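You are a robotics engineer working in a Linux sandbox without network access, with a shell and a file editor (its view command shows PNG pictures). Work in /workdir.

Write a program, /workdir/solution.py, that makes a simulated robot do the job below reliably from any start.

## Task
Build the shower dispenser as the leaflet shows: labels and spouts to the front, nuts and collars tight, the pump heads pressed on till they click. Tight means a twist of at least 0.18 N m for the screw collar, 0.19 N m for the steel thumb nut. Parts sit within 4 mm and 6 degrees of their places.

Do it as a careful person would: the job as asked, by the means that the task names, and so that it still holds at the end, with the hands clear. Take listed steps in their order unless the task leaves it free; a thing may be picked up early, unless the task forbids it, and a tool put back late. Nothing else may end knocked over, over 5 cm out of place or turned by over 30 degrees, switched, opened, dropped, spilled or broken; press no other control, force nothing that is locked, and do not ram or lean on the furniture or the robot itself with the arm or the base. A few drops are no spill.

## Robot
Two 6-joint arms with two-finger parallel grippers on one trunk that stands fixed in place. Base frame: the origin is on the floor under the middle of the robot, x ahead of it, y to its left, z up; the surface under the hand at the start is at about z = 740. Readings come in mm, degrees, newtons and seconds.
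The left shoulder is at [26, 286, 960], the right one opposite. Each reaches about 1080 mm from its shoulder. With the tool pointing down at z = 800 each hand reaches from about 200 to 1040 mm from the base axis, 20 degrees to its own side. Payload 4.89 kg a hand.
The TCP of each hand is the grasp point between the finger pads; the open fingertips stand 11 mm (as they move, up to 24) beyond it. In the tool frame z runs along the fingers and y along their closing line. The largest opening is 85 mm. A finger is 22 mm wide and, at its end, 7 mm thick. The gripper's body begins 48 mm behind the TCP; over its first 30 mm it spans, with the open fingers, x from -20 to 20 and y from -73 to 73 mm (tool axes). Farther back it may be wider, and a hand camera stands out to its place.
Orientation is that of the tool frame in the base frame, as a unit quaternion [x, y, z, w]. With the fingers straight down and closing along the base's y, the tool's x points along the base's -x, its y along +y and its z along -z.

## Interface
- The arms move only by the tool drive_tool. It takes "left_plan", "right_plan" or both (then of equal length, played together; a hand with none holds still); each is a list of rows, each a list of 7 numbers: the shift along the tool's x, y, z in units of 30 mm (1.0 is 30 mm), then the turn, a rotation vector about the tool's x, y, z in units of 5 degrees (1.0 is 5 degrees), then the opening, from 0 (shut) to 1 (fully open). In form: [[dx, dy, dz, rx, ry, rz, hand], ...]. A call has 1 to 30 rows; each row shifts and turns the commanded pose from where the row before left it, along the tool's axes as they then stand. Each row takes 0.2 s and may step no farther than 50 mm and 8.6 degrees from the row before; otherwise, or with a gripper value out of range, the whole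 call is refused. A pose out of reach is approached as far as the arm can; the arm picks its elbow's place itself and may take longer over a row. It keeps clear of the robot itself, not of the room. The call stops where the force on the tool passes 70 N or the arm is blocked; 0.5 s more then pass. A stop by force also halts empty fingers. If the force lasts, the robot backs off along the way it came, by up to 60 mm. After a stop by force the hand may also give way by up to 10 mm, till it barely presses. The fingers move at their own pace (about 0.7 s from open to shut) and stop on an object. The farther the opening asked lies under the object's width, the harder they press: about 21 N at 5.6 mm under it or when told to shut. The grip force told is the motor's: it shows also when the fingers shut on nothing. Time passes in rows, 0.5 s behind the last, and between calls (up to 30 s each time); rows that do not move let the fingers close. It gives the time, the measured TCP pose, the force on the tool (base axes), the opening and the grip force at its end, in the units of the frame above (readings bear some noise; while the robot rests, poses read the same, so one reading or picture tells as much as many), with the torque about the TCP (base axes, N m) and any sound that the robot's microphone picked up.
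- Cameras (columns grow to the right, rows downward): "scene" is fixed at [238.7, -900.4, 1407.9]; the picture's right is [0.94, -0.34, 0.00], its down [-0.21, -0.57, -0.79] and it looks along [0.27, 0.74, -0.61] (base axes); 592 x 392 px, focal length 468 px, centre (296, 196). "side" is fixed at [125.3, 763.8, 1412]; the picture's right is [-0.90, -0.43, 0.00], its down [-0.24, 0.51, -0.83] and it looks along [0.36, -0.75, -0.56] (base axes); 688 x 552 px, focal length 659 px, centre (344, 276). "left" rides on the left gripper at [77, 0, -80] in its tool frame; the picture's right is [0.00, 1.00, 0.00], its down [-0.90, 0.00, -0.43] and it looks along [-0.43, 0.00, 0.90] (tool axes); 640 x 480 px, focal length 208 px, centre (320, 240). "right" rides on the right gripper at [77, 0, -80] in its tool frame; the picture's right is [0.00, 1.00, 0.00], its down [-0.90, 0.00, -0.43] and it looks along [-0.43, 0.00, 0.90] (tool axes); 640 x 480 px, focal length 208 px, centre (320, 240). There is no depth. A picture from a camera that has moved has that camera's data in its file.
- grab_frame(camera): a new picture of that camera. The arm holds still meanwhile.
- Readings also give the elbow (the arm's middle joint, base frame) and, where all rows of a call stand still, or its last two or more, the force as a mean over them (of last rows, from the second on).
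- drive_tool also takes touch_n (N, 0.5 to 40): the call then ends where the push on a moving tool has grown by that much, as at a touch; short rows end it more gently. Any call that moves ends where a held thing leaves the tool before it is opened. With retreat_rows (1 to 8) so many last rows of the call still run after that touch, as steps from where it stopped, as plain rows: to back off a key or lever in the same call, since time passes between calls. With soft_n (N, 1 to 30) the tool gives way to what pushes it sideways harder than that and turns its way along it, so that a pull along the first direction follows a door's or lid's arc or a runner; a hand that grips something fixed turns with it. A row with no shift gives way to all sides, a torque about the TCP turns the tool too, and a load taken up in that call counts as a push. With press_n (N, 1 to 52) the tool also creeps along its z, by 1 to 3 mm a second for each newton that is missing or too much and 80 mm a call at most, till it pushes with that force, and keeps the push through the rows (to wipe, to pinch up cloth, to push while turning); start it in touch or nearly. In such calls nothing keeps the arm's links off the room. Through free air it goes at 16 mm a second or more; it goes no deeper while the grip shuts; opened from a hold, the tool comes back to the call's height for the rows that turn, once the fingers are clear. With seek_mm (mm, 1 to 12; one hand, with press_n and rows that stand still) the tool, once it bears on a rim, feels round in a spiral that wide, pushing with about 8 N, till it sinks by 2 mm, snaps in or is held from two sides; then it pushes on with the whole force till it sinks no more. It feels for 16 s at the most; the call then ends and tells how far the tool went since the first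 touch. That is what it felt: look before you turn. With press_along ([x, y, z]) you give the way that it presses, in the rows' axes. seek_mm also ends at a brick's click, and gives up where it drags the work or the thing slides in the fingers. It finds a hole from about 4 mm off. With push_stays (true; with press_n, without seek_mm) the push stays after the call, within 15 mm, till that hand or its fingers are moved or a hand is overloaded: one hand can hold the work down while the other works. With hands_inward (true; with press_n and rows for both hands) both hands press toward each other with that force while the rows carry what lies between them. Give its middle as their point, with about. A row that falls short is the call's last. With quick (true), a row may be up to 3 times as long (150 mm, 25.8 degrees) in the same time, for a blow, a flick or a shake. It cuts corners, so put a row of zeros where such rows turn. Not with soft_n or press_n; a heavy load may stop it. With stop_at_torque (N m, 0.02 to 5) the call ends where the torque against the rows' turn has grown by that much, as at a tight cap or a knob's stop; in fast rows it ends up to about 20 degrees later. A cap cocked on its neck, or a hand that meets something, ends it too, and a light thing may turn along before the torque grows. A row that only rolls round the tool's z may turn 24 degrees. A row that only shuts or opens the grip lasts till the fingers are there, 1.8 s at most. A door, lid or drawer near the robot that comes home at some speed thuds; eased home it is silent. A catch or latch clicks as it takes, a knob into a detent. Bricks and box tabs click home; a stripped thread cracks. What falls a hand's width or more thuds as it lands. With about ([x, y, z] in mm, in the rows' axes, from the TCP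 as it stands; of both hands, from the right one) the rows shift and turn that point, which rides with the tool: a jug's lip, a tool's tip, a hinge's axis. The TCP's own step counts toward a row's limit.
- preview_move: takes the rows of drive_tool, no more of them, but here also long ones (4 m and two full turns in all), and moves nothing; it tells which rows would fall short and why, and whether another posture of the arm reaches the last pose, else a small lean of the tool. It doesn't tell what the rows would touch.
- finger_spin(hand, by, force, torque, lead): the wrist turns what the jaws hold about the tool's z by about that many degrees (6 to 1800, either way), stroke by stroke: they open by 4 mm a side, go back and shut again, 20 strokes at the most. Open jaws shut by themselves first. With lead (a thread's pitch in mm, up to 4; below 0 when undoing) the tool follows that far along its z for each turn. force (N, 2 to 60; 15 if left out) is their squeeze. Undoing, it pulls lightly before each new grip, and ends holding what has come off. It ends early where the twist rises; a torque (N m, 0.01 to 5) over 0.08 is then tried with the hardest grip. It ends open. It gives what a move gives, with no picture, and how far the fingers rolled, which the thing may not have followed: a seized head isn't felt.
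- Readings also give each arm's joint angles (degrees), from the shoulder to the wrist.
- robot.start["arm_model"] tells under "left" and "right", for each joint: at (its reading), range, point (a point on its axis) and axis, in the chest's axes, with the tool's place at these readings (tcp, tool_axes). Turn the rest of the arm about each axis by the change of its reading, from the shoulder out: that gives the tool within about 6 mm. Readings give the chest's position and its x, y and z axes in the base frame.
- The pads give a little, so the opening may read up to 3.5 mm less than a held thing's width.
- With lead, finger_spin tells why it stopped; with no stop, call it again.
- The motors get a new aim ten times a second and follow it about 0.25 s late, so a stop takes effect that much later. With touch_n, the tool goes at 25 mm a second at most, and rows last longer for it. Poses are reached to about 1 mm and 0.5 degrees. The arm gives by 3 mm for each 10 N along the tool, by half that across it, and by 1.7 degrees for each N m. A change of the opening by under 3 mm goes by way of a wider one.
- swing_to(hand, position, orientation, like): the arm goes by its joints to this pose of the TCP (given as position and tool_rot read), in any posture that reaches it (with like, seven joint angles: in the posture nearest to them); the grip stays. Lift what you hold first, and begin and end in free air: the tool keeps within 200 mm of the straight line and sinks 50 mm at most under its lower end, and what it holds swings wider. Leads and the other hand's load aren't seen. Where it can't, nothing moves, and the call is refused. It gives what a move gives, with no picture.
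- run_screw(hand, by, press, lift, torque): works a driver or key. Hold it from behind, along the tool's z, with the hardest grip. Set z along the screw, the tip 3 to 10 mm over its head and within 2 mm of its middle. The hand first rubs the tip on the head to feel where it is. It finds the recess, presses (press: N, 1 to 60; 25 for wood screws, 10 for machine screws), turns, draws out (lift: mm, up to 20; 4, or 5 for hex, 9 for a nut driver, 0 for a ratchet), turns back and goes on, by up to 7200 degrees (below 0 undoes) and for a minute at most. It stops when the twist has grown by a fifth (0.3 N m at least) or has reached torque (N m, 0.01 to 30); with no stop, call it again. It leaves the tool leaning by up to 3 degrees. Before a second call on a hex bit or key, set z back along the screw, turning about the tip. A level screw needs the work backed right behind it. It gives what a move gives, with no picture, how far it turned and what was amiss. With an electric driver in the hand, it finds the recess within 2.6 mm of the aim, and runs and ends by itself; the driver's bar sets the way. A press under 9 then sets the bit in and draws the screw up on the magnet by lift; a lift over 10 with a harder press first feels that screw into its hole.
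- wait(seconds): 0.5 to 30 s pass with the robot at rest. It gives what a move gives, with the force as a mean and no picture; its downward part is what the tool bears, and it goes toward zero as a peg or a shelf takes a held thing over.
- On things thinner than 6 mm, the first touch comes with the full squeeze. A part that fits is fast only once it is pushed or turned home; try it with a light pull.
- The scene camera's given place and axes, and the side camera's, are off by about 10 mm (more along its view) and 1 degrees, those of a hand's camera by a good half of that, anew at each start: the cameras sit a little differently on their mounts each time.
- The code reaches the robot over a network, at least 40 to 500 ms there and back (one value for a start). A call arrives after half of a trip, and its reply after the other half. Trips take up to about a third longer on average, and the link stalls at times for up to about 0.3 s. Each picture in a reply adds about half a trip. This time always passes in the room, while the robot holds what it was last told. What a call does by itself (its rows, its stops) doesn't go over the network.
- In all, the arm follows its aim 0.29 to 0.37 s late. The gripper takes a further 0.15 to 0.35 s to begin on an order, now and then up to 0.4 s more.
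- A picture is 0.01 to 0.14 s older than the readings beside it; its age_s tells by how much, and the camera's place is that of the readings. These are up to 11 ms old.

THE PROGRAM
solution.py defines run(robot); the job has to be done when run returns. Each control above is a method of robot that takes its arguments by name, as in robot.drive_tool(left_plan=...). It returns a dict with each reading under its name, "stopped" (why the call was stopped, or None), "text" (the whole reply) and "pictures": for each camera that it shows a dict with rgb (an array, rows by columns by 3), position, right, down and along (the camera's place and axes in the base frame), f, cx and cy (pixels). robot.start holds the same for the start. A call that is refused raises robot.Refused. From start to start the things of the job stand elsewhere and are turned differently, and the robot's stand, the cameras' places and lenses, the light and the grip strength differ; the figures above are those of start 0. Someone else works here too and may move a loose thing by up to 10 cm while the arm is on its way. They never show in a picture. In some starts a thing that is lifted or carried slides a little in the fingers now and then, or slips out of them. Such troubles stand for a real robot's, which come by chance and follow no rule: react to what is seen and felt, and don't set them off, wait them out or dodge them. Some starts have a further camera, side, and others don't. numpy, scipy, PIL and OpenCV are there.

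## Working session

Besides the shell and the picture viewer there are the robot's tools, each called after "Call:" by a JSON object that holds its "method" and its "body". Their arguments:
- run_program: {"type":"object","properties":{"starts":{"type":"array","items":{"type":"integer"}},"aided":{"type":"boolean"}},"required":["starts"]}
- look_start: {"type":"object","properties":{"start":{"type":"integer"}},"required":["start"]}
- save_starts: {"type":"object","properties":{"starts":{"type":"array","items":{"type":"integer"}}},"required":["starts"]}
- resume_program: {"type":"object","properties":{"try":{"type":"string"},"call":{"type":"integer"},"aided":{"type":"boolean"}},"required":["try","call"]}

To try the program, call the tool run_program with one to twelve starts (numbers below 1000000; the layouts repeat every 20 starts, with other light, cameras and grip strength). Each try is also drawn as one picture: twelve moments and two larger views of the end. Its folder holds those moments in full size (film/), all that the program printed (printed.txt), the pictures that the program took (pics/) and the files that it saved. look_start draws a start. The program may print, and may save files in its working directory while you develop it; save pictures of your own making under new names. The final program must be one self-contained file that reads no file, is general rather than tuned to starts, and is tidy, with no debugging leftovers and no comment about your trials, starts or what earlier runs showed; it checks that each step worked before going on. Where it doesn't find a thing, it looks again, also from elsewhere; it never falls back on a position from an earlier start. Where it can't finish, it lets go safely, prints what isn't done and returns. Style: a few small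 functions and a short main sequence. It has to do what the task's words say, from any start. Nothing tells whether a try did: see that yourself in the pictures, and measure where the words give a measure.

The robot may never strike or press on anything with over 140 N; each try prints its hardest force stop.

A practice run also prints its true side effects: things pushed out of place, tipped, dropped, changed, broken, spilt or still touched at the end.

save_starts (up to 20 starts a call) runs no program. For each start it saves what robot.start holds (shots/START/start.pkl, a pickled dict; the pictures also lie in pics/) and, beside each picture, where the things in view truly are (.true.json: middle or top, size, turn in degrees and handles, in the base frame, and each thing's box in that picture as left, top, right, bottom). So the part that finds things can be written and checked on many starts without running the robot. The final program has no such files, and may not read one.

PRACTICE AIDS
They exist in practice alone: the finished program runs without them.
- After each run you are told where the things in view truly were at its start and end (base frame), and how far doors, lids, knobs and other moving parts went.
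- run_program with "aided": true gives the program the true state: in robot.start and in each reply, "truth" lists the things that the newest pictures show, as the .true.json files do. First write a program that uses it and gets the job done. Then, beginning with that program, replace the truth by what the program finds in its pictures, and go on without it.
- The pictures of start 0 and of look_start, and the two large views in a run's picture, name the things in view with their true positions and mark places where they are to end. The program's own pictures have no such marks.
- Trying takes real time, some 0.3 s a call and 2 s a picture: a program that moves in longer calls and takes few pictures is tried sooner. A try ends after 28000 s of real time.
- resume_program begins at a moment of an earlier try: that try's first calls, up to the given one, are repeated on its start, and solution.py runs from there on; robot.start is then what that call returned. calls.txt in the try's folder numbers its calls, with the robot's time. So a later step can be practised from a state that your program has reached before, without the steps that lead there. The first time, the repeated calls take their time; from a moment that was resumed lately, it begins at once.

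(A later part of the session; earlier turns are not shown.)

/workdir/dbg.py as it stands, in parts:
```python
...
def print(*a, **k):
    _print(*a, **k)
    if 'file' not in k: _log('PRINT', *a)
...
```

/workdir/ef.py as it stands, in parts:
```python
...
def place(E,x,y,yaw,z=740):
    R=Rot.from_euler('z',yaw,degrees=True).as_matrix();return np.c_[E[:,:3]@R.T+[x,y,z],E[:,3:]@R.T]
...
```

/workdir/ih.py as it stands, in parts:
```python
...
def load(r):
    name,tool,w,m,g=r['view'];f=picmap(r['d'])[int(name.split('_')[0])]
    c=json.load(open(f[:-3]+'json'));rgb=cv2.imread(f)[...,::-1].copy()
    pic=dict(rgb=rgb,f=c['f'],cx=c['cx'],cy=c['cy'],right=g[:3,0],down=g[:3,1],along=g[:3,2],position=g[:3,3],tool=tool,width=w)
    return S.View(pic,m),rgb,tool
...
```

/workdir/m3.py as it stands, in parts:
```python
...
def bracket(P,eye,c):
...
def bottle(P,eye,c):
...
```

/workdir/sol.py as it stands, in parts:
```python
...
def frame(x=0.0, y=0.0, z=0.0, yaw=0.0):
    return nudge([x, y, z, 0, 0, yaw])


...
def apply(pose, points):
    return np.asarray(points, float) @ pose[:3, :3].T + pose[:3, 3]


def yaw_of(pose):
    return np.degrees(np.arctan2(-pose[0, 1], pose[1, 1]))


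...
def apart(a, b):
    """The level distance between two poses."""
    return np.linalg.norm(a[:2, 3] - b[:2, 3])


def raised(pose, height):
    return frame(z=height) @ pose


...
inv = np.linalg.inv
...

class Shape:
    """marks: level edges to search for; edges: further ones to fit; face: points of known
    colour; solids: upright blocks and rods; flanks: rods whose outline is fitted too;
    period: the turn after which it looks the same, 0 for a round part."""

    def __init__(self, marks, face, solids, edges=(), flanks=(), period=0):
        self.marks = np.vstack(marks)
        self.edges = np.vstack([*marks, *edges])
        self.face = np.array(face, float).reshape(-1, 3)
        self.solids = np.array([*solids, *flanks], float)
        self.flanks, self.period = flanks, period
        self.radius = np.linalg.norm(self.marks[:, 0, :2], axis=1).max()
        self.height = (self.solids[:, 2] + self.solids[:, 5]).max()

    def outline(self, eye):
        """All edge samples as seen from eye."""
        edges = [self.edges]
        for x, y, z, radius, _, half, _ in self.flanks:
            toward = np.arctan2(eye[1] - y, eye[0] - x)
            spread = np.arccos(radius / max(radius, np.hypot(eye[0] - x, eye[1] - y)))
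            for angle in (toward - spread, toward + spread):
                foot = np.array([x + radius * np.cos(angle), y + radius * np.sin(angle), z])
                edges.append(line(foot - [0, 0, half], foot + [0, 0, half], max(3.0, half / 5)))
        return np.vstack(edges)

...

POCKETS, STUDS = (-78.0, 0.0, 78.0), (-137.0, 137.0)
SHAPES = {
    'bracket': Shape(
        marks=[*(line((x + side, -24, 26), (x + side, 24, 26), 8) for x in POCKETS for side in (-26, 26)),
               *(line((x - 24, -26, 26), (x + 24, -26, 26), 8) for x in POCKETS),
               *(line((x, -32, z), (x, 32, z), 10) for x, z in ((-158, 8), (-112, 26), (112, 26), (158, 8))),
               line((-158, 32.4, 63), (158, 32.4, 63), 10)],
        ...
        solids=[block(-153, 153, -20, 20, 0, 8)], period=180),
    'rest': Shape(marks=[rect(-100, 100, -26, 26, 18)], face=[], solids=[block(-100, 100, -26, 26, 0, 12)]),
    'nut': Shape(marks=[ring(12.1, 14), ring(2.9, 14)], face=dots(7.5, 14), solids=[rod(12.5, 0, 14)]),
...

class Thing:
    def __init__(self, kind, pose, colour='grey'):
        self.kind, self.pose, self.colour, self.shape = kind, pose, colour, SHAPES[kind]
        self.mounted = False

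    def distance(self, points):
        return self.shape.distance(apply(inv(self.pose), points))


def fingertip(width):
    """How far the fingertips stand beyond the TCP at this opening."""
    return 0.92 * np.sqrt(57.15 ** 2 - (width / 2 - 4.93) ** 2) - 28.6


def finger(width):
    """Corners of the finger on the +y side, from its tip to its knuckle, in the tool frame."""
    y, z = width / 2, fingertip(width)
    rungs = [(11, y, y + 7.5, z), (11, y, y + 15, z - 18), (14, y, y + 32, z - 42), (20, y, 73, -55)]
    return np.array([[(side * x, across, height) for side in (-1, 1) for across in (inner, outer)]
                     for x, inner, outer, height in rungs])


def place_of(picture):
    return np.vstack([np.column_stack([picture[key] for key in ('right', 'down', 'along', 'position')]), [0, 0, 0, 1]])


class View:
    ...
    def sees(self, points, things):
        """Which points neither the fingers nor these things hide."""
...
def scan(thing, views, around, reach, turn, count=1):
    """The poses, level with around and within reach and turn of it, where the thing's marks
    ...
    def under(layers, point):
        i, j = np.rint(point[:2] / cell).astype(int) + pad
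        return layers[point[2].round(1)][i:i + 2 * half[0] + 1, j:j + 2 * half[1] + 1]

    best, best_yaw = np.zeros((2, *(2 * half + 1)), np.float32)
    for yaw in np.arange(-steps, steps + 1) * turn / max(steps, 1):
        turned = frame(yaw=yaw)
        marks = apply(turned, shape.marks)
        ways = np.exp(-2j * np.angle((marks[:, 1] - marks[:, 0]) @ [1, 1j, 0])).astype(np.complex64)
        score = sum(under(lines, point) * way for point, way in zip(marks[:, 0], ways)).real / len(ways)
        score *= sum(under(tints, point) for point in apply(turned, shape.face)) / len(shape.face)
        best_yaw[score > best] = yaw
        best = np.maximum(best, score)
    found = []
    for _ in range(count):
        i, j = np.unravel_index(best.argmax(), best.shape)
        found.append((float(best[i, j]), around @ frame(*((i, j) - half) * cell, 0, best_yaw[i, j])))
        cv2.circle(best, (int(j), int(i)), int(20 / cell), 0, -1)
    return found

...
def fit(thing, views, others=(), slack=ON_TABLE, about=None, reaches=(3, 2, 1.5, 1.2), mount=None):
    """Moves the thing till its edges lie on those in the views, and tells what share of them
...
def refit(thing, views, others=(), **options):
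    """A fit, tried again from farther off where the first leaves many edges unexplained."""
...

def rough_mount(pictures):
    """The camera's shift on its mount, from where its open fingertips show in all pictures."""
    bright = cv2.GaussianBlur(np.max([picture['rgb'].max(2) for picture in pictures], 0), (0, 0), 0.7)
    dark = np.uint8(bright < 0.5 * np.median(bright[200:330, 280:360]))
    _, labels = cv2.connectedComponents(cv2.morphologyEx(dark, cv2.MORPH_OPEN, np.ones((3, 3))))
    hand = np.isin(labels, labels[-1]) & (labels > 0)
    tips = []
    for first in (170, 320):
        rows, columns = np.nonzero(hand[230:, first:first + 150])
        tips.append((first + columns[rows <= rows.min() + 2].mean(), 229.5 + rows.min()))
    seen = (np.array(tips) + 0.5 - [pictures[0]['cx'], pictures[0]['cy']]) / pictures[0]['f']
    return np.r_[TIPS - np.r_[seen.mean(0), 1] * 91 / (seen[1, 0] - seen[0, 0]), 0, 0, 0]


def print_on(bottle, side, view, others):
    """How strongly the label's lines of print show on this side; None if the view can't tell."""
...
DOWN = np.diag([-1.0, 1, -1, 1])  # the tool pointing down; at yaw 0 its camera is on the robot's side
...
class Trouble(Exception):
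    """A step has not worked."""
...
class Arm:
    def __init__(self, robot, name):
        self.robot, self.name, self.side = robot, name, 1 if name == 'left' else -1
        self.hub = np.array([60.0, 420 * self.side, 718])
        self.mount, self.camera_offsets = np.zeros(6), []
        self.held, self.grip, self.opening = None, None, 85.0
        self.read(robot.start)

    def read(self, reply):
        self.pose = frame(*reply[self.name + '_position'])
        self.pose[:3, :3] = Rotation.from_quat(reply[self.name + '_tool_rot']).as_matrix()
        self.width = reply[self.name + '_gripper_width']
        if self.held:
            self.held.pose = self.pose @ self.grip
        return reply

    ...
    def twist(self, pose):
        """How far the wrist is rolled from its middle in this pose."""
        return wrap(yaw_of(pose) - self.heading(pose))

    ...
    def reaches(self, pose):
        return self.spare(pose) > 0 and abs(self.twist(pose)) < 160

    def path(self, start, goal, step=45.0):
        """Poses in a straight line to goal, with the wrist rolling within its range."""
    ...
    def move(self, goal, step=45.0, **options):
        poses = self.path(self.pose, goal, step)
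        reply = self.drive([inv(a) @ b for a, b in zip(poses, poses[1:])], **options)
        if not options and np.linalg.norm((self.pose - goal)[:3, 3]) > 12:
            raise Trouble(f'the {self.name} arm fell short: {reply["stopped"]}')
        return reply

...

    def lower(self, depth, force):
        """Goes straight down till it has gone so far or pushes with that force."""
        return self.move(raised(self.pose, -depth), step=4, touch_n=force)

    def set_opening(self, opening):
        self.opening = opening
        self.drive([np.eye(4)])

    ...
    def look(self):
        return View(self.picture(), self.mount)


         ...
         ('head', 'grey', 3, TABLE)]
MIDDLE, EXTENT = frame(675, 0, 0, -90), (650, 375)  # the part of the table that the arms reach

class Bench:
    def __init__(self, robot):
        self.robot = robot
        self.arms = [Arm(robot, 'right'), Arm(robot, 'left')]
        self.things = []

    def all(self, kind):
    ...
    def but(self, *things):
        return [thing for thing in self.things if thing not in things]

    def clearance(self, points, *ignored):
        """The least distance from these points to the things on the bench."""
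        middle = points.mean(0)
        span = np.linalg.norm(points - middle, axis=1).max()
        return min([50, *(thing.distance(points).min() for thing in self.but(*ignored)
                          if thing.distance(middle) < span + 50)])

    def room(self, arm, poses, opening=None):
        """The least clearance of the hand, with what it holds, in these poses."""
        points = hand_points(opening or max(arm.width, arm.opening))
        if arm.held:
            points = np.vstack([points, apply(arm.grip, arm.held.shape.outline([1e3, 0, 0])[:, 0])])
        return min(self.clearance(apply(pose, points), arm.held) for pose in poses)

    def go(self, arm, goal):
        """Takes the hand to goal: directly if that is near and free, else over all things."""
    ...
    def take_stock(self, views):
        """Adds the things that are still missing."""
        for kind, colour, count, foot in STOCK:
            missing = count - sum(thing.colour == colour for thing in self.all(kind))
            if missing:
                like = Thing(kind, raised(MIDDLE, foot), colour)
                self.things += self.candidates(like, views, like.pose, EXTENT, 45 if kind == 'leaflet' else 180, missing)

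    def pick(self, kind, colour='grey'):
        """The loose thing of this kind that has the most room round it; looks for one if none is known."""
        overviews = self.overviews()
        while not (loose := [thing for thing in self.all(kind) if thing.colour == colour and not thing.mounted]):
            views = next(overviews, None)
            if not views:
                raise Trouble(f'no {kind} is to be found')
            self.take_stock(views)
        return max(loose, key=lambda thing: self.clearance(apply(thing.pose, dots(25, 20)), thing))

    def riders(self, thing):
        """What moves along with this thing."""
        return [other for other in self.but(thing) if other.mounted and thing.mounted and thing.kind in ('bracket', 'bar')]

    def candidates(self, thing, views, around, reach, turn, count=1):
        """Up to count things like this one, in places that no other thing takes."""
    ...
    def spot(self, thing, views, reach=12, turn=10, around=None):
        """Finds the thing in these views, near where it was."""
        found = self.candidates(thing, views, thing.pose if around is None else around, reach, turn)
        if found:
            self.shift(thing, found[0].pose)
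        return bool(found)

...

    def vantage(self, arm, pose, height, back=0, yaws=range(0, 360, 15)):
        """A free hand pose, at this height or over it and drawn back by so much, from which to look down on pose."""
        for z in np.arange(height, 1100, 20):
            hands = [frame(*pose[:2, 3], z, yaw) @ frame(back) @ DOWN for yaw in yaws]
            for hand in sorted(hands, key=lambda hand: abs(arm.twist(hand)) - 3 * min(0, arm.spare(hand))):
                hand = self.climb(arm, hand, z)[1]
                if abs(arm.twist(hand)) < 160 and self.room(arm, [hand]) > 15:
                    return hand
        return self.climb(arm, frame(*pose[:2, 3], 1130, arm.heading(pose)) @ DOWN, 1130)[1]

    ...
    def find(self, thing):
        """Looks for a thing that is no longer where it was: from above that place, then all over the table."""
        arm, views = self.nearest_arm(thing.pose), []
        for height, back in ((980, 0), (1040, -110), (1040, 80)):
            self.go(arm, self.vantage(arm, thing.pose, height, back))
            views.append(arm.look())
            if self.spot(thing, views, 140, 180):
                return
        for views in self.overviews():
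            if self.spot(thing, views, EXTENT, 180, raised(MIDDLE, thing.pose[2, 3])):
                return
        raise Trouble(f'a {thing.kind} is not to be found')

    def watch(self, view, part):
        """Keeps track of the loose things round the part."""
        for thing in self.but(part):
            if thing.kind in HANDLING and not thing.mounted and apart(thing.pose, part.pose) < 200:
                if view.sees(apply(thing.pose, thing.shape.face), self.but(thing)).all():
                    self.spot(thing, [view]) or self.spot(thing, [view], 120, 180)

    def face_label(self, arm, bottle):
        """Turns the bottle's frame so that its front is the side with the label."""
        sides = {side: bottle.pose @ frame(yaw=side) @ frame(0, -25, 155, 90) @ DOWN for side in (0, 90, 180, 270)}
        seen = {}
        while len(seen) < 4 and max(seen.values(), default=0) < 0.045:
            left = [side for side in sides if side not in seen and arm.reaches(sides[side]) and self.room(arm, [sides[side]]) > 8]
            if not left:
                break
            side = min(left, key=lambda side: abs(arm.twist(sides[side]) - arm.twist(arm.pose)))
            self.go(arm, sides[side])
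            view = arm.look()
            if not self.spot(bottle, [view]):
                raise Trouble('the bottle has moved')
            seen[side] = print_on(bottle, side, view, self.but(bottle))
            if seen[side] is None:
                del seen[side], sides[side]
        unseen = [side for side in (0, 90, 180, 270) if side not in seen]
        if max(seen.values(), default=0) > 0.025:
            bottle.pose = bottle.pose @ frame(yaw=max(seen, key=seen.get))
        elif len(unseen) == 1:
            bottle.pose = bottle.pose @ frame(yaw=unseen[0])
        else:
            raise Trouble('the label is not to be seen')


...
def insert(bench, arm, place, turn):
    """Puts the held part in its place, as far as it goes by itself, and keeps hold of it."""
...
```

```bash
cd /workdir; grep -B12 -A6 "met something" runs/022_start6/log.txt | cut -c1-220; grep -B8 -A3 "left the fingers" runs/022_start5/log.txt | cut -c1-250; grep -h "regard" runs/022*/log.txt | awk '{print $4}' | sort | uniq -c; python - <<'E'
import pickle
d=pickle.load(open('shots/1/start.pkl','rb'))
for j in d['arm_model']['left']['joints'] if 'joints' in d['arm_model']['left'] else [d['arm_model']['left']]: print(j)
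print({k:v for k,v in d['arm_model']['left'].items() if k!='joints'})
E
```

```text
[1339 #483]     r  {'touch_n': 5} [716.6, -72.4, 886.2] F [0.2, 0.6, 1.0] w 32.5 stopped in row 4 (right hand): TOUCH
[1346 #484]     r  {'press_n': 6, 'seek_mm': 3} [716.2, -75.6, 879.3] F [0.3, 0.6, 0.7] w 32.5 the right tool went since the first touch: [-0.3, -2.5, -6.8] | stopped in row 3 (right hand): it sank and bears again, or is
[1347 #485]     r  {'touch_n': 5} [716.2, -75.3, 879.3] F [0.7, 0.3, 1.1] w 32.5 stopped in row 2 (right hand): TOUCH
[1347 #485] offer collar rests 5.9 off 1.6
[1422 #494]     r finger_spin {'hand': 'right', 'by': 1800, 'force': 15, 'torque': 0.3, 'lead': 3} [716.0, -73.9, 874.4] F [0.0, 0.4, -0.1] w 49.9 fingers rolled: 732.0 | strokes: 7 | stopped: the twist at the wrist rose
[1426 #496] confirm 
[1427 #498] spot collar r6 True sc 0.39 q 0.6 (714.7,-73.9,848.0 y87.2 t0.0) err[-0.3, 0.1, -0.0] Tyaw -12.0 Ttilt 0
[1427 #498] install ==== collar grey (630.9,-291.9,740.0 y-94.6 t0.0) -> (720.0,3.9,848.0 y86.3 t0.0)
[1434 #502] spot collar r12 True sc 0.42 q 0.89 (630.9,-292.1,740.0 y-94.2 t0.0) err[-0.1, -0.1, 0.0] Tyaw 56.0 Ttilt 0
[1434 #502] grasp right 90
[1437 #504] spot collar r12 True sc 0.65 q 0.81 (631.2,-292.3,740.0 y-93.6 t0.0) err[0.2, -0.3, 0.0] Tyaw 56.0 Ttilt 0
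[1442 #506]     r  {'touch_n': 8} [632.1, -288.8, 769.8] F [0.3, -1.2, -0.3] w 52.1 
[1442 #506] PRINT the fingers have met something; trying again
[1442 #506] recover 
[1450 #510] spot collar r12 True sc 0.38 q 0.91 (631.2,-292.2,740.0 y-96.4 t0.0) err[0.2, -0.2, 0.0] Tyaw 56.0 Ttilt 0
[1450 #510] grasp right 90
[1453 #512] spot collar r12 True sc 0.61 q 0.77 (631.2,-292.3,740.0 y-95.6 t0.0) err[0.2, -0.3, 0.0] Tyaw 56.0 Ttilt 0
[1465 #519]     r  {'touch_n': 8} [632.2, -291.3, 766.5] F [0.0, -0.2, 0.0] w 52.0 
[1490 #534] regard collar slid 0.0 sc 0 q 0.73 w 33.0 in hand [-0.2, -0.0, -0.2] lean x0.2 y0.2 turn 89.7 (720.6,18.6,950.9 y-3.4 t0.0) err[0.6, -0.4, -0.1] Tyaw 149.0 Ttilt 0
[185 #90] spot bottle r12 True sc 0.6 q 0.63 (736.7,180.8,740.0 y-91.0 t0.0) err[-0.3, 0.8, 0.2] Tyaw 177.0 Ttilt 0
[185 #90] print_on 90 0.0005570693968384072
[191 #92] spot bottle r12 True sc 0.62 q 0.73 (736.1,179.9,740.0 y-91.9 t0.0) err[-0.9, -0.1, 0.2] Tyaw 177.0 Ttilt 0
[191 #92] print_on 270 0.0459998922187803
[191 #92] grasp left 180
[195 #94] spot bottle r12 True sc 0.7 q 0.73 (736.6,180.7,740.0 y178.6 t0.0) err[-0.4, 0.7, 0.2] Tyaw 177.0 Ttilt 0
[202 #97]     l  {'touch_n': 8} [737.8, 181.1, 825.5] F [-0.5, 0.3, -0.6] w 72.4 
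[211 #104]     l  {} [714.1, 146.7, 950.2] F [0.4, -1.0, -0.2] w 0.0 stopped in row 3 (left hand): the held thing left the tool; the commanded pose is now the measured one
[211 #104] PRINT the bottle has left the fingers; trying again
[211 #104] recover 
[213 #106] spot bottle r12 False sc 0.0 q None (713.9,146.4,740.0 y-178.2 t0.0) err[80.9, 76.4, -7.8] Tyaw 89.0 Ttilt 0
[213 #106] spot bottle r120 False sc 0.17 q None (713.9,146.4,740.0 y-178.2 t0.0) err[80.9, 76.4, -7.8] Tyaw 89.0 Ttilt 0
      6 bar
     33 bottle
     29 collar
     29 head
     12 nut
     31 pump
{'at': [-12.32, -0.27, 0.0, 102.94, 102.67, 90.0, -12.31], 'range': [[-170.0, 170.0], [-95.0, 112.0], [0.0, 0.0], [2.0, 164.0], [-66.0, 273.0], [-170.0, 170.0], [-175.0, 175.0]], 'point': [[60.0, 420.0, 0.0], [89.4, 285.2, 0.0], [89.4, 285.2, 0.0], [59.6, 412.7, 425.0], [433.2, 494.3, 339.0], [460.3, 370.2, 339.0], [558.0, 391.6, 239.0]], 'axis': [[0.0, 0.0, -1.0], [-0.2133, 0.977, 0.0], [0.0, 0.0, 0.0], [-0.2133, 0.977, 0.0], [0.2133, -0.977, 0.0], [0.977, 0.2133, 0.0], [0.0, 0.0, 1.0]], 'slides': [False, False, False, False, False, False, False], 'tcp': [558.0, 391.6, 97.0], 'tool_axes': [[-1.0, 0.0, 0.0], [0.0, 1.0, 0.0], [0.0, 0.0, -1.0]]}
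{'at': [-12.32, -0.27, 0.0, 102.94, 102.67, 90.0, -12.31], 'range': [[-170.0, 170.0], [-95.0, 112.0], [0.0, 0.0], [2.0, 164.0], [-66.0, 273.0], [-170.0, 170.0], [-175.0, 175.0]], 'point': [[60.0, 420.0, 0.0], [89.4, 285.2, 0.0], [89.4, 285.2, 0.0], [59.6, 412.7, 425.0], [433.2, 494.3, 339.0], [460.3, 370.2, 339.0], [558.0, 391.6, 239.0]], 'axis': [[0.0, 0.0, -1.0], [-0.2133, 0.977, 0.0], [0.0, 0.0, 0.0], [-0.2133, 0.977, 0.0], [0.2133, -0.977, 0.0], [0.977, 0.2133, 0.0], [0.0, 0.0, 1.0]], 'slides': [False, False, False, False, False, False, False], 'tcp': [558.0, 391.6, 97.0], 'tool_axes': [[-1.0, 0.0, 0.0], [0.0, 1.0, 0.0], [0.0, 0.0, -1.0]]}
```

```bash
cd /workdir; cp -r src src_022; python - <<'E'
import re
def sub(f,old,new,cnt=1):
    s=open(f).read(); assert old in s,(f,old); open(f,'w').write(s.replace(old,new) if cnt==0 else s.replace(old,new,cnt))
def cut(f,a,b,new):
    s=open(f).read(); i=s.index(a); j=s.index(b,i) if b else len(s); open(f,'w').write(s[:i]+new+s[j:])
A,B,C,D,E_,F=['src/'+n for n in ('a_shapes.py','b_vision.py','c_arm.py','d_bench.py','e_handling.py','f_job.py')]
cut(A,"class Shape:","    def outline",'''class Shape:
    """marks: level edges to search for; edges: further ones to fit; face: points of known
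    colour; blocks: upright blocks and rods; flanks: rods whose outline is fitted too;
    period: the turn after which it looks the same, 0 for a round part."""

    def __init__(self, marks, blocks, face=(), edges=(), flanks=(), period=0):
        self.marks, self.edges = np.vstack(marks), np.vstack([np.empty((0, 2, 3)), *edges])
        self.blocks, self.flanks = np.reshape(blocks, (-1, 7)), np.reshape(flanks, (-1, 7))
        self.solids = np.vstack([self.blocks, self.flanks])
        self.face, self.period = np.reshape(face, (-1, 3)).astype(float), period
        self.radius = np.linalg.norm(self.marks[:, 0, :2], axis=1).max(initial=0)
        self.height = (self.solids[:, 2] + self.solids[:, 5]).max()

''')
sub(A,"edges = [self.edges]","edges = [self.marks, self.edges]")
s=open(A).read();i=s.index('POCKETS, STUDS');s=s[:i]+s[i:].replace('solids=','blocks=').replace(' face=[],','');open(A,'w').write(s)
cut(B,"class Thing:","def fingertip",'''class Thing:
    """place: its x and z on the bracket, once it sits there."""

    def __init__(self, kind, pose, colour='grey', shape=None):
        self.kind, self.pose, self.colour, self.shape = kind, pose, colour, shape or SHAPES[kind]
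        self.place = None

    def distance(self, points):
        return self.shape.distance(apply(inv(self.pose), points))


def joined(things, origin, view):
    """One thing made of these, which stand square to origin, with the marks that the view shows."""
    marks, blocks, edges, flanks = [], [], [], []
    for thing in things:
        shape, shift = thing.shape, (inv(origin) @ thing.pose)[:3, 3]
        shown = view.sees(apply(thing.pose, shape.marks[:, 0]), things)
        marks.append(shape.marks[shown] + shift)
        edges += [shape.marks[~shown] + shift, shape.edges + shift]
        blocks += [*shape.blocks + [*shift, 0, 0, 0, 0]]
        flanks += [*shape.flanks + [*shift, 0, 0, 0, 0]]
    return Thing('assembly', origin, shape=Shape(marks, blocks, edges=edges, flanks=flanks, period=360))


''')
sub(B,"""        score *= sum(under(tints, point) for point in apply(turned, shape.face)) / len(shape.face)
""","""        if len(shape.face):
            score *= sum(under(tints, point) for point in apply(turned, shape.face)) / len(shape.face)
""")
cut(C,"    def lower(","    def set_opening",'''    def lower(self, goal, force):
        """Goes down to goal in stages, each aimed anew; tells whether a push of that force has stopped it."""
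        depth = self.pose[2, 3] - goal[2, 3]
        for height in np.linspace(depth, 0, int(np.clip(depth / 7, 1, 5)) + 1)[1:]:
            if self.move(raised(goal, height), step=4, touch_n=force)['stopped']:
                return True
        return False

''')
sub(C,"self.opening = opening\n","self.opening = min(opening, 85)\n")
sub(C,"""        self.width = reply[self.name + '_gripper_width']
""","""        self.width = reply[self.name + '_gripper_width']
        self.clicked = self.clicked or 'snap' in reply.get('heard', '')
""")
sub(C,"self.held, self.grip, self.opening = None, None, 85.0","self.held, self.grip, self.opening, self.clicked = None, None, 85.0, False")
sub(C,"'snap' in reply.get('heard', '')","'snap' in reply['text']")
# bench
sub(D,"        self.things = []\n","        self.things, self.bracket = [], None\n")
sub(D,"""    def clearance(""","""    def mounted(self):
        return [thing for thing in self.things if thing.place]

    def seat(self, place):
        return self.bracket.pose @ frame(place[0], 0, place[1])

    def clearance(""")
sub(D,"self.things += self.candidates(like, views, like.pose, EXTENT, 45 if kind == 'leaflet' else 180, missing)","self.things += candidates(like, self.things, views, EXTENT, 45 if kind == 'leaflet' else 180, missing)")
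sub(D,"and not thing.mounted]):","and not thing.place]):")
cut(D,"    def riders(","    def vantage(",'''    def spot(self, thing, views, reach=12, turn=10):
        """Finds the thing in these views, near where it was."""
        found = candidates(thing, self.but(thing), views, reach, turn)
        if found:
            thing.pose = found[0].pose
        return bool(found)

    def spot_assembly(self, view, reach=8, turn=3):
        """Finds the bracket with all that is on it."""
        whole = joined(self.mounted(), self.bracket.pose, view)
        found = len(whole.shape.marks) > 40 and candidates(whole, self.but(*self.mounted()), [view], reach, turn)
        if found:
            self.shift_assembly(found[0].pose)
        return bool(found)

    def shift_assembly(self, pose):
        self.bracket.pose = pose
        for thing in self.mounted():
            thing.pose = self.seat(thing.place)

    def true_seat(self, place, view):
        """The seat, allowing for the play of the bottle under it."""
        stack = [thing for thing in self.mounted() if thing.place[0] == place[0] and thing.kind not in ('bracket', 'bar')]
        seat = self.seat(place)
        if stack:
            whole = joined(stack, seat, view)
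            share = fit(whole, [view], self.but(*stack), slack=(2, 2, 0, 0, 0, 0), reaches=(2, 1.5, 1.2))
            if share > 0.5 and apart(whole.pose, seat) < 2.5:
                return whole.pose
        return seat

''')
sub(D,"""            if self.spot(thing, views, EXTENT, 180, raised(MIDDLE, thing.pose[2, 3])):
""","""            thing.pose = raised(MIDDLE, thing.pose[2, 3])
            if self.spot(thing, views, EXTENT, 180):
""")
sub(D,"and not thing.mounted and apart","and not thing.place and apart")
cut(D,"    def face_label(",None,'''    def face_label(self, arm, bottle):
        """Turns the bottle's frame so that its front is the side with the label; tells whether it could."""
        stands, seen = {}, {}
        for side in SIDES:
            hands = (bottle.pose @ frame(yaw=side + skew) @ frame(0, -out, height, 90) @ DOWN
                     for out, height in ((25, 155), (10, 190), (0, 155)) for skew in (0, 25, -25))
            stands[side] = next((hand for hand in hands if arm.reaches(hand) and self.room(arm, [hand]) > 10), None)
        stands = {side: hand for side, hand in stands.items() if hand is not None}
        while stands and max(seen.values(), default=0) < 0.045:
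            side = min(stands, key=lambda side: abs(arm.twist(stands[side]) - arm.twist(arm.pose)))
            self.go(arm, stands.pop(side))
            view = arm.look()
            if not self.spot(bottle, [view]):
                raise Trouble('the bottle has moved')
            if (strength := print_on(bottle, side, view, self.but(bottle))) is not None:
                seen[side] = strength
        labelled = [max(seen, key=seen.get)] if max(seen.values(), default=0) > 0.025 else [*{*SIDES} - {*seen}]
        if len(labelled) == 1:
            bottle.pose = bottle.pose @ frame(yaw=labelled[0])
        return len(labelled) == 1
''')
sub(D,"MIDDLE, EXTENT =","SIDES = (0, 90, 180, 270)\nMIDDLE, EXTENT =")
sub(B,"def rough_mount(",'''def candidates(like, others, views, reach, turn, count=1):
    """Up to count things like this one, round its pose, in places that none of the others takes."""
    found = []
    for score, pose in scan(like, views, like.pose, reach, turn, count + 3 * (np.max(reach) > 20)):
        trial = Thing(like.kind, pose, like.colour, like.shape)
        middle = apply(pose, [0, 0, like.shape.height / 2])
        taken = np.max(reach) > 20 and any(other.distance(middle) < 2 for other in others + found)
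        if score > (0.25 if np.max(reach) > 8 else 0.12) and not taken and len(found) < count:
            nearest = sorted(views, key=lambda view: np.linalg.norm(view.eye - middle))[:4]
            if refit(trial, nearest, others) > (0.5 if like.colour == 'grey' else 0.3):
                found.append(trial)
    return found


def rough_mount(''')
E
cat > /tmp/t1.py <<'E'
# offline check of the joined fit on run 022 pictures
import sys;sys.path.insert(0,'/workdir')
from ih import *
from sol import *
from an2 import kind_of
import time
NOM={'bottle':8,'bar':93,'nut':101,'pump':29,'collar':108,'head':141}
ims=[];lab=[]
for d in sys.argv[1:]:
    seen=set()
    for n,kind,col,p0,p1,q,others,opt,views,T in pickle.load(open(d+'/snaps.pkl','rb')):
        if n<60 or n in seen or 'about' in opt or kind not in('bracket','bar','pump','bottle') or len(views)>1: continue
        b=[t for t in T if 'bracket' in t['name']]
        if not b or np.hypot(*(p0[:2,3]-b[0]['centre'][:2]))>100 or (kind=='bar' and p0[2,3]<800) or (kind=='bottle' and p0[2,3]<745): continue
        seen.add(n);P=frame(*b[0]['centre'][:2],740,b[0]['yaw'])@frame(0,-2)
        v,rgb,tool=load(dict(view=views[0],d=d));bench=Bench.__new__(Bench);bench.bracket=Thing('bracket',P);bench.bracket.place=(0,0);bench.things=[bench.bracket]
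        for k,p in [*others,(kind,p0)]:
            if k=='bracket': continue
            t=Thing(k,p);l=(inv(P)@p)[:3,3];x=min((-137,-78,0,78,137),key=lambda x:abs(x-l[0]))
            if k in NOM and np.hypot(l[0]-x,l[1])<10 and abs(l[2]-NOM[k])<1: t.place=(x,NOM[k])
            bench.things.append(t)
        bench.shift_assembly(P@frame(3,-2,0,1));t0=time.time()
        w=joined(bench.mounted(),bench.bracket.pose,v);sc,w.pose=scan(w,[v],w.pose,8,3)[0];q=refit(w,[v],bench.but(*bench.mounted()));e=inv(P)@w.pose;bench.shift_assembly(w.pose)
        out=''
        for t in bench.mounted():
            if t.kind=='bottle' and np.hypot(*(t.pose-tool)[:2,3])<45:
                s=bench.true_seat(t.place,v);tt=min([x for x in T if 'bottle' in x['name']],key=lambda x:np.hypot(*(s[:2,3]-x['centre'][:2])));out=f"seat {(t.pose[:2,3]-tt['centre'][:2]).round(1)} -> {(s[:2,3]-tt['centre'][:2]).round(1)}"
        print(d[-2:],n,len(bench.mounted()),len(w.shape.marks),f'sc {sc:.2f} q {q:.2f}',e[:2,3].round(1),f'{yaw_of(e):.1f} {time.time()-t0:.1f}s',out)
E
./build.sh; export OMP_NUM_THREADS=1 OPENBLAS_NUM_THREADS=1; python /tmp/t1.py runs/022_start1 runs/022_start3 > o1.txt 2>&1 & python /tmp/t1.py runs/022_start11 > o2.txt 2>&1; wait; cat o1.txt o2.txt
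```

```text
t1 73 1 106 sc 0.76 q 0.88 [0.4 1.1] 0.3 0.3s 
t1 88 2 168 sc 0.74 q 0.71 [0.5 1.1] 0.3 0.8s seat [0.  0.1] -> [-0.   0.3]
t1 109 2 168 sc 0.78 q 0.73 [0.3 1. ] 0.2 0.7s 
t1 125 3 183 sc 0.72 q 0.69 [0.4 1. ] 0.2 1.1s seat [-0.1  0.6] -> [-0.6  0.8]
t1 127 3 228 sc 0.81 q 0.67 [0.4 1.5] -0.1 1.3s seat [-0.7  0.5] -> [-0.9  0.8]
t1 149 3 232 sc 0.81 q 0.67 [0.3 1. ] 0.3 1.0s 
t1 167 4 210 sc 0.65 q 0.62 [0.5 1.7] -0.3 1.4s seat [-0.3  0.3] -> [-0.4  0.5]
t1 183 4 293 sc 0.68 q 0.57 [0.2 1. ] 0.3 1.6s 
t1 199 5 318 sc 0.66 q 0.67 [0.7 0.9] 0.4 2.2s seat [-0.1  1. ] -> [-0.5  0.5]
t1 222 5 295 sc 0.77 q 0.63 [0.8 1.4] 0.4 1.7s 
t1 264 6 437 sc 0.65 q 0.68 [0.2 1. ] 0.4 2.1s 
t1 305 7 468 sc 0.61 q 0.72 [0.1 1.1] 0.1 2.7s seat [-0.2 -0. ] -> [-0.3  0.2]
t1 328 8 483 sc 0.61 q 0.62 [-0.   1.4] 0.3 3.0s seat [-0.6 -0.3] -> [-0.1 -0.6]
t1 347 8 491 sc 0.62 q 0.70 [0.4 1.6] 0.2 3.2s seat [-0.7  0.5] -> [-0.8  0.5]
t1 377 9 500 sc 0.58 q 0.61 [0.3 1.3] 0.3 4.1s seat [-0.4  0.5] -> [-0.4  0.5]
t1 400 9 520 sc 0.56 q 0.64 [0.5 1.4] 0.2 3.6s seat [-0.4  0. ] -> [-0.4 -0.2]
t1 417 10 529 sc 0.55 q 0.53 [0.5 1.1] 0.3 4.9s seat [0.1 0.1] -> [ 1.  -0.4]
t1 442 10 540 sc 0.60 q 0.52 [0.6 0.8] 0.4 5.2s seat [0.4 0.3] -> [ 1.7 -0.2]
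t1 476 11 520 sc 0.40 q 0.62 [0.1 0.8] 0.3 5.8s seat [-0. -0.] -> [ 0.4 -0. ]
t1 519 12 470 sc 0.54 q 0.60 [-0.1  1.7] 0.0 7.8s seat [-0.7  0. ] -> [-2.1 -0.4]
t1 566 13 424 sc 0.60 q 0.66 [0.2 0.5] 0.3 9.2s seat [-0.3 -0.1] -> [-1.  -0.5]
t1 577 13 418 sc 0.59 q 0.62 [0.1 0.4] 0.3 9.4s seat [0.8 0.9] -> [0.8 0.6]
t1 600 13 418 sc 0.59 q 0.67 [-0.   0.3] 0.3 8.6s seat [0.9 0.8] -> [0.8 0.3]
t3 64 1 106 sc 0.71 q 0.84 [-0.5  0.4] -0.1 0.4s 
t3 80 2 160 sc 0.68 q 0.63 [-0.2  0.1] -0.0 1.3s seat [-1.3 -0.6] -> [0.1 0.1]
t3 100 2 167 sc 0.75 q 0.70 [-0.5  0.5] -0.2 1.1s 
t3 113 3 232 sc 0.70 q 0.60 [-0.   0.4] -0.2 1.5s seat [-0.6 -0.2] -> [-0.4 -0.3]
t3 133 3 232 sc 0.76 q 0.65 [-0.4  0.4] -0.1 1.4s 
t3 150 4 297 sc 0.67 q 0.53 [-0.3  0.2] -0.1 1.9s seat [ 0.5 -0.3] -> [ 0.3 -0.3]
t3 170 4 294 sc 0.60 q 0.56 [0.3 0.2] -0.1 1.8s 
t3 176 3 234 sc 0.62 q 0.66 [-0.   0.3] -0.1 1.5s seat [-0.7 -0.2] -> [-0.6 -0.5]
t3 184 4 298 sc 0.44 q 0.54 [-0.3  0.3] -0.1 1.7s seat [-0.7  0.1] -> [-0.7  0.1]
t3 186 1 108 sc 0.21 q 0.56 [-0.4  1.3] -0.7 0.7s 
t3 193 3 235 sc 0.58 q 0.66 [0.4 0.3] -0.1 1.5s seat [-0.6 -0.6] -> [-0.4 -0.6]
11 75 1 106 sc 0.78 q 0.85 [-0.   0.3] -0.2 0.3s 
11 93 2 164 sc 0.74 q 0.79 [ 0.3 -0.4] -0.2 0.5s seat [-0.1 -0.5] -> [-0.5  0.3]
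11 113 2 168 sc 0.76 q 0.75 [0. 0.] -0.1 0.4s 
11 126 3 219 sc 0.75 q 0.71 [ 0.2 -0. ] -0.3 1.1s seat [0. 1.] -> [-0.4  1. ]
11 152 3 232 sc 0.78 q 0.70 [0.1 0.1] -0.1 1.1s 
11 164 4 275 sc 0.71 q 0.63 [-0.1  0.7] -0.3 1.5s seat [-0.2  0.3] -> [-0.5  0.8]
11 181 4 293 sc 0.64 q 0.59 [0.3 0.2] -0.1 1.3s 
11 197 5 366 sc 0.70 q 0.61 [-0.6 -0.7] -0.2 2.3s seat [0.6 0.1] -> [-0.2  0.7]
11 217 5 354 sc 0.74 q 0.64 [-0.2 -0.5] -0.3 1.9s 
11 281 6 401 sc 0.74 q 0.66 [-0.3 -0.2] -0.2 2.0s 
11 322 7 463 sc 0.65 q 0.74 [-0.1 -0.2] -0.0 2.2s seat [-0.  -0.9] -> [-0.3 -0.5]
11 341 8 487 sc 0.67 q 0.66 [ 0.2 -0.1] -0.3 3.3s seat [-0.4 -0.6] -> [-0.9 -0.3]
11 343 8 482 sc 0.67 q 0.67 [ 0.5 -0.3] -0.2 3.1s seat [-0.1 -0.3] -> [-1.  -0.2]
11 359 7 464 sc 0.66 q 0.74 [-0.3  0.2] -0.1 2.4s seat [0.1 0.1] -> [-0.7  0.3]
11 373 8 487 sc 0.66 q 0.67 [-0.5 -0.3] -0.2 3.1s seat [ 0.6 -0.2] -> [-0.8 -0. ]
11 390 8 493 sc 0.62 q 0.68 [-0.1  0.5] 0.1 3.0s seat [-0.5  0.8] -> [-0.3  0.5]
11 409 9 434 sc 0.63 q 0.58 [-0.4 -0.8] -0.2 3.4s seat [0.7 0.3] -> [1.1 0.4]
11 424 9 516 sc 0.59 q 0.63 [-0.1 -0.3] -0.1 4.3s seat [-0.  -0.9] -> [-1.3 -0.4]
11 442 10 538 sc 0.56 q 0.59 [ 0.1 -0.5] -0.1 5.0s seat [ 0.3 -0.7] -> [-0.5 -0.8]
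11 476 10 540 sc 0.59 q 0.61 [-0.4 -0.1] -0.2 5.9s seat [0.1 0.3] -> [0.8 0.7]
11 525 11 511 sc 0.63 q 0.62 [0.2 0.1] -0.3 6.9s seat [-0.7 -0.5] -> [-0.8 -0.5]
11 577 12 474 sc 0.60 q 0.64 [-0.5  0.3] -0.0 9.2s seat [-0.2 -0.1] -> [-1.4  0. ]
11 622 13 419 sc 0.60 q 0.73 [0.1 0.4] 0.0 8.7s seat [-0.4 -0.1] -> [ 0.1 -0.5]
11 656 14 434 sc 0.61 q 0.65 [-0.1  0.2] -0.1 9.0s seat [-0.5  0.1] -> [-0.1  1. ]
11 658 14 448 sc 0.62 q 0.68 [-0.2  0.7] 0.1 8.7s 
11 660 14 435 sc 0.57 q 0.68 [-0.3  0.2] -0.1 9.1s seat [-0.5 -0. ] -> [-0.1  1. ]
11 662 14 445 sc 0.63 q 0.68 [-0.4  0.1] -0.1 8.6s 
11 664 14 432 sc 0.60 q 0.65 [-0.4  0.3] -0.1 8.0s seat [-0.7 -0.1] -> [-0.3  0.8]
11 676 14 438 sc 0.59 q 0.66 [0.1 0.4] -0.1 8.1s seat [-0.7  0.4] -> [-0.4  0.9]
11 678 14 448 sc 0.62 q 0.64 [-0.2  0.3] -0.1 8.0s 
11 680 14 433 sc 0.58 q 0.67 [-0.6  0.4] -0.0 7.2s seat [-0.7 -0.4] -> [-0.6  0.4]
11 690 14 438 sc 0.61 q 0.66 [-0.1  0.4] 0.0 7.7s seat [-0.6  0.1] -> [0.3 0.8]
11 692 14 444 sc 0.58 q 0.65 [-0.3  0.4] -0.0 7.8s 
11 694 14 439 sc 0.58 q 0.66 [-0.4  0.4] -0.0 5.9s seat [-0.6 -0.1] -> [0.1 1. ]
11 725 15 448 sc 0.59 q 0.63 [-0.4  0.7] -0.1 6.2s seat [-0.5  0.1] -> [-0.9  0.1]
11 727 15 464 sc 0.60 q 0.63 [-0.7  0.7] -0.0 5.5s 
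11 729 15 451 sc 0.54 q 0.65 [-0.4  0.5] -0.0 6.2s seat [-0.3  0. ] -> [-0.8  0.2]
```

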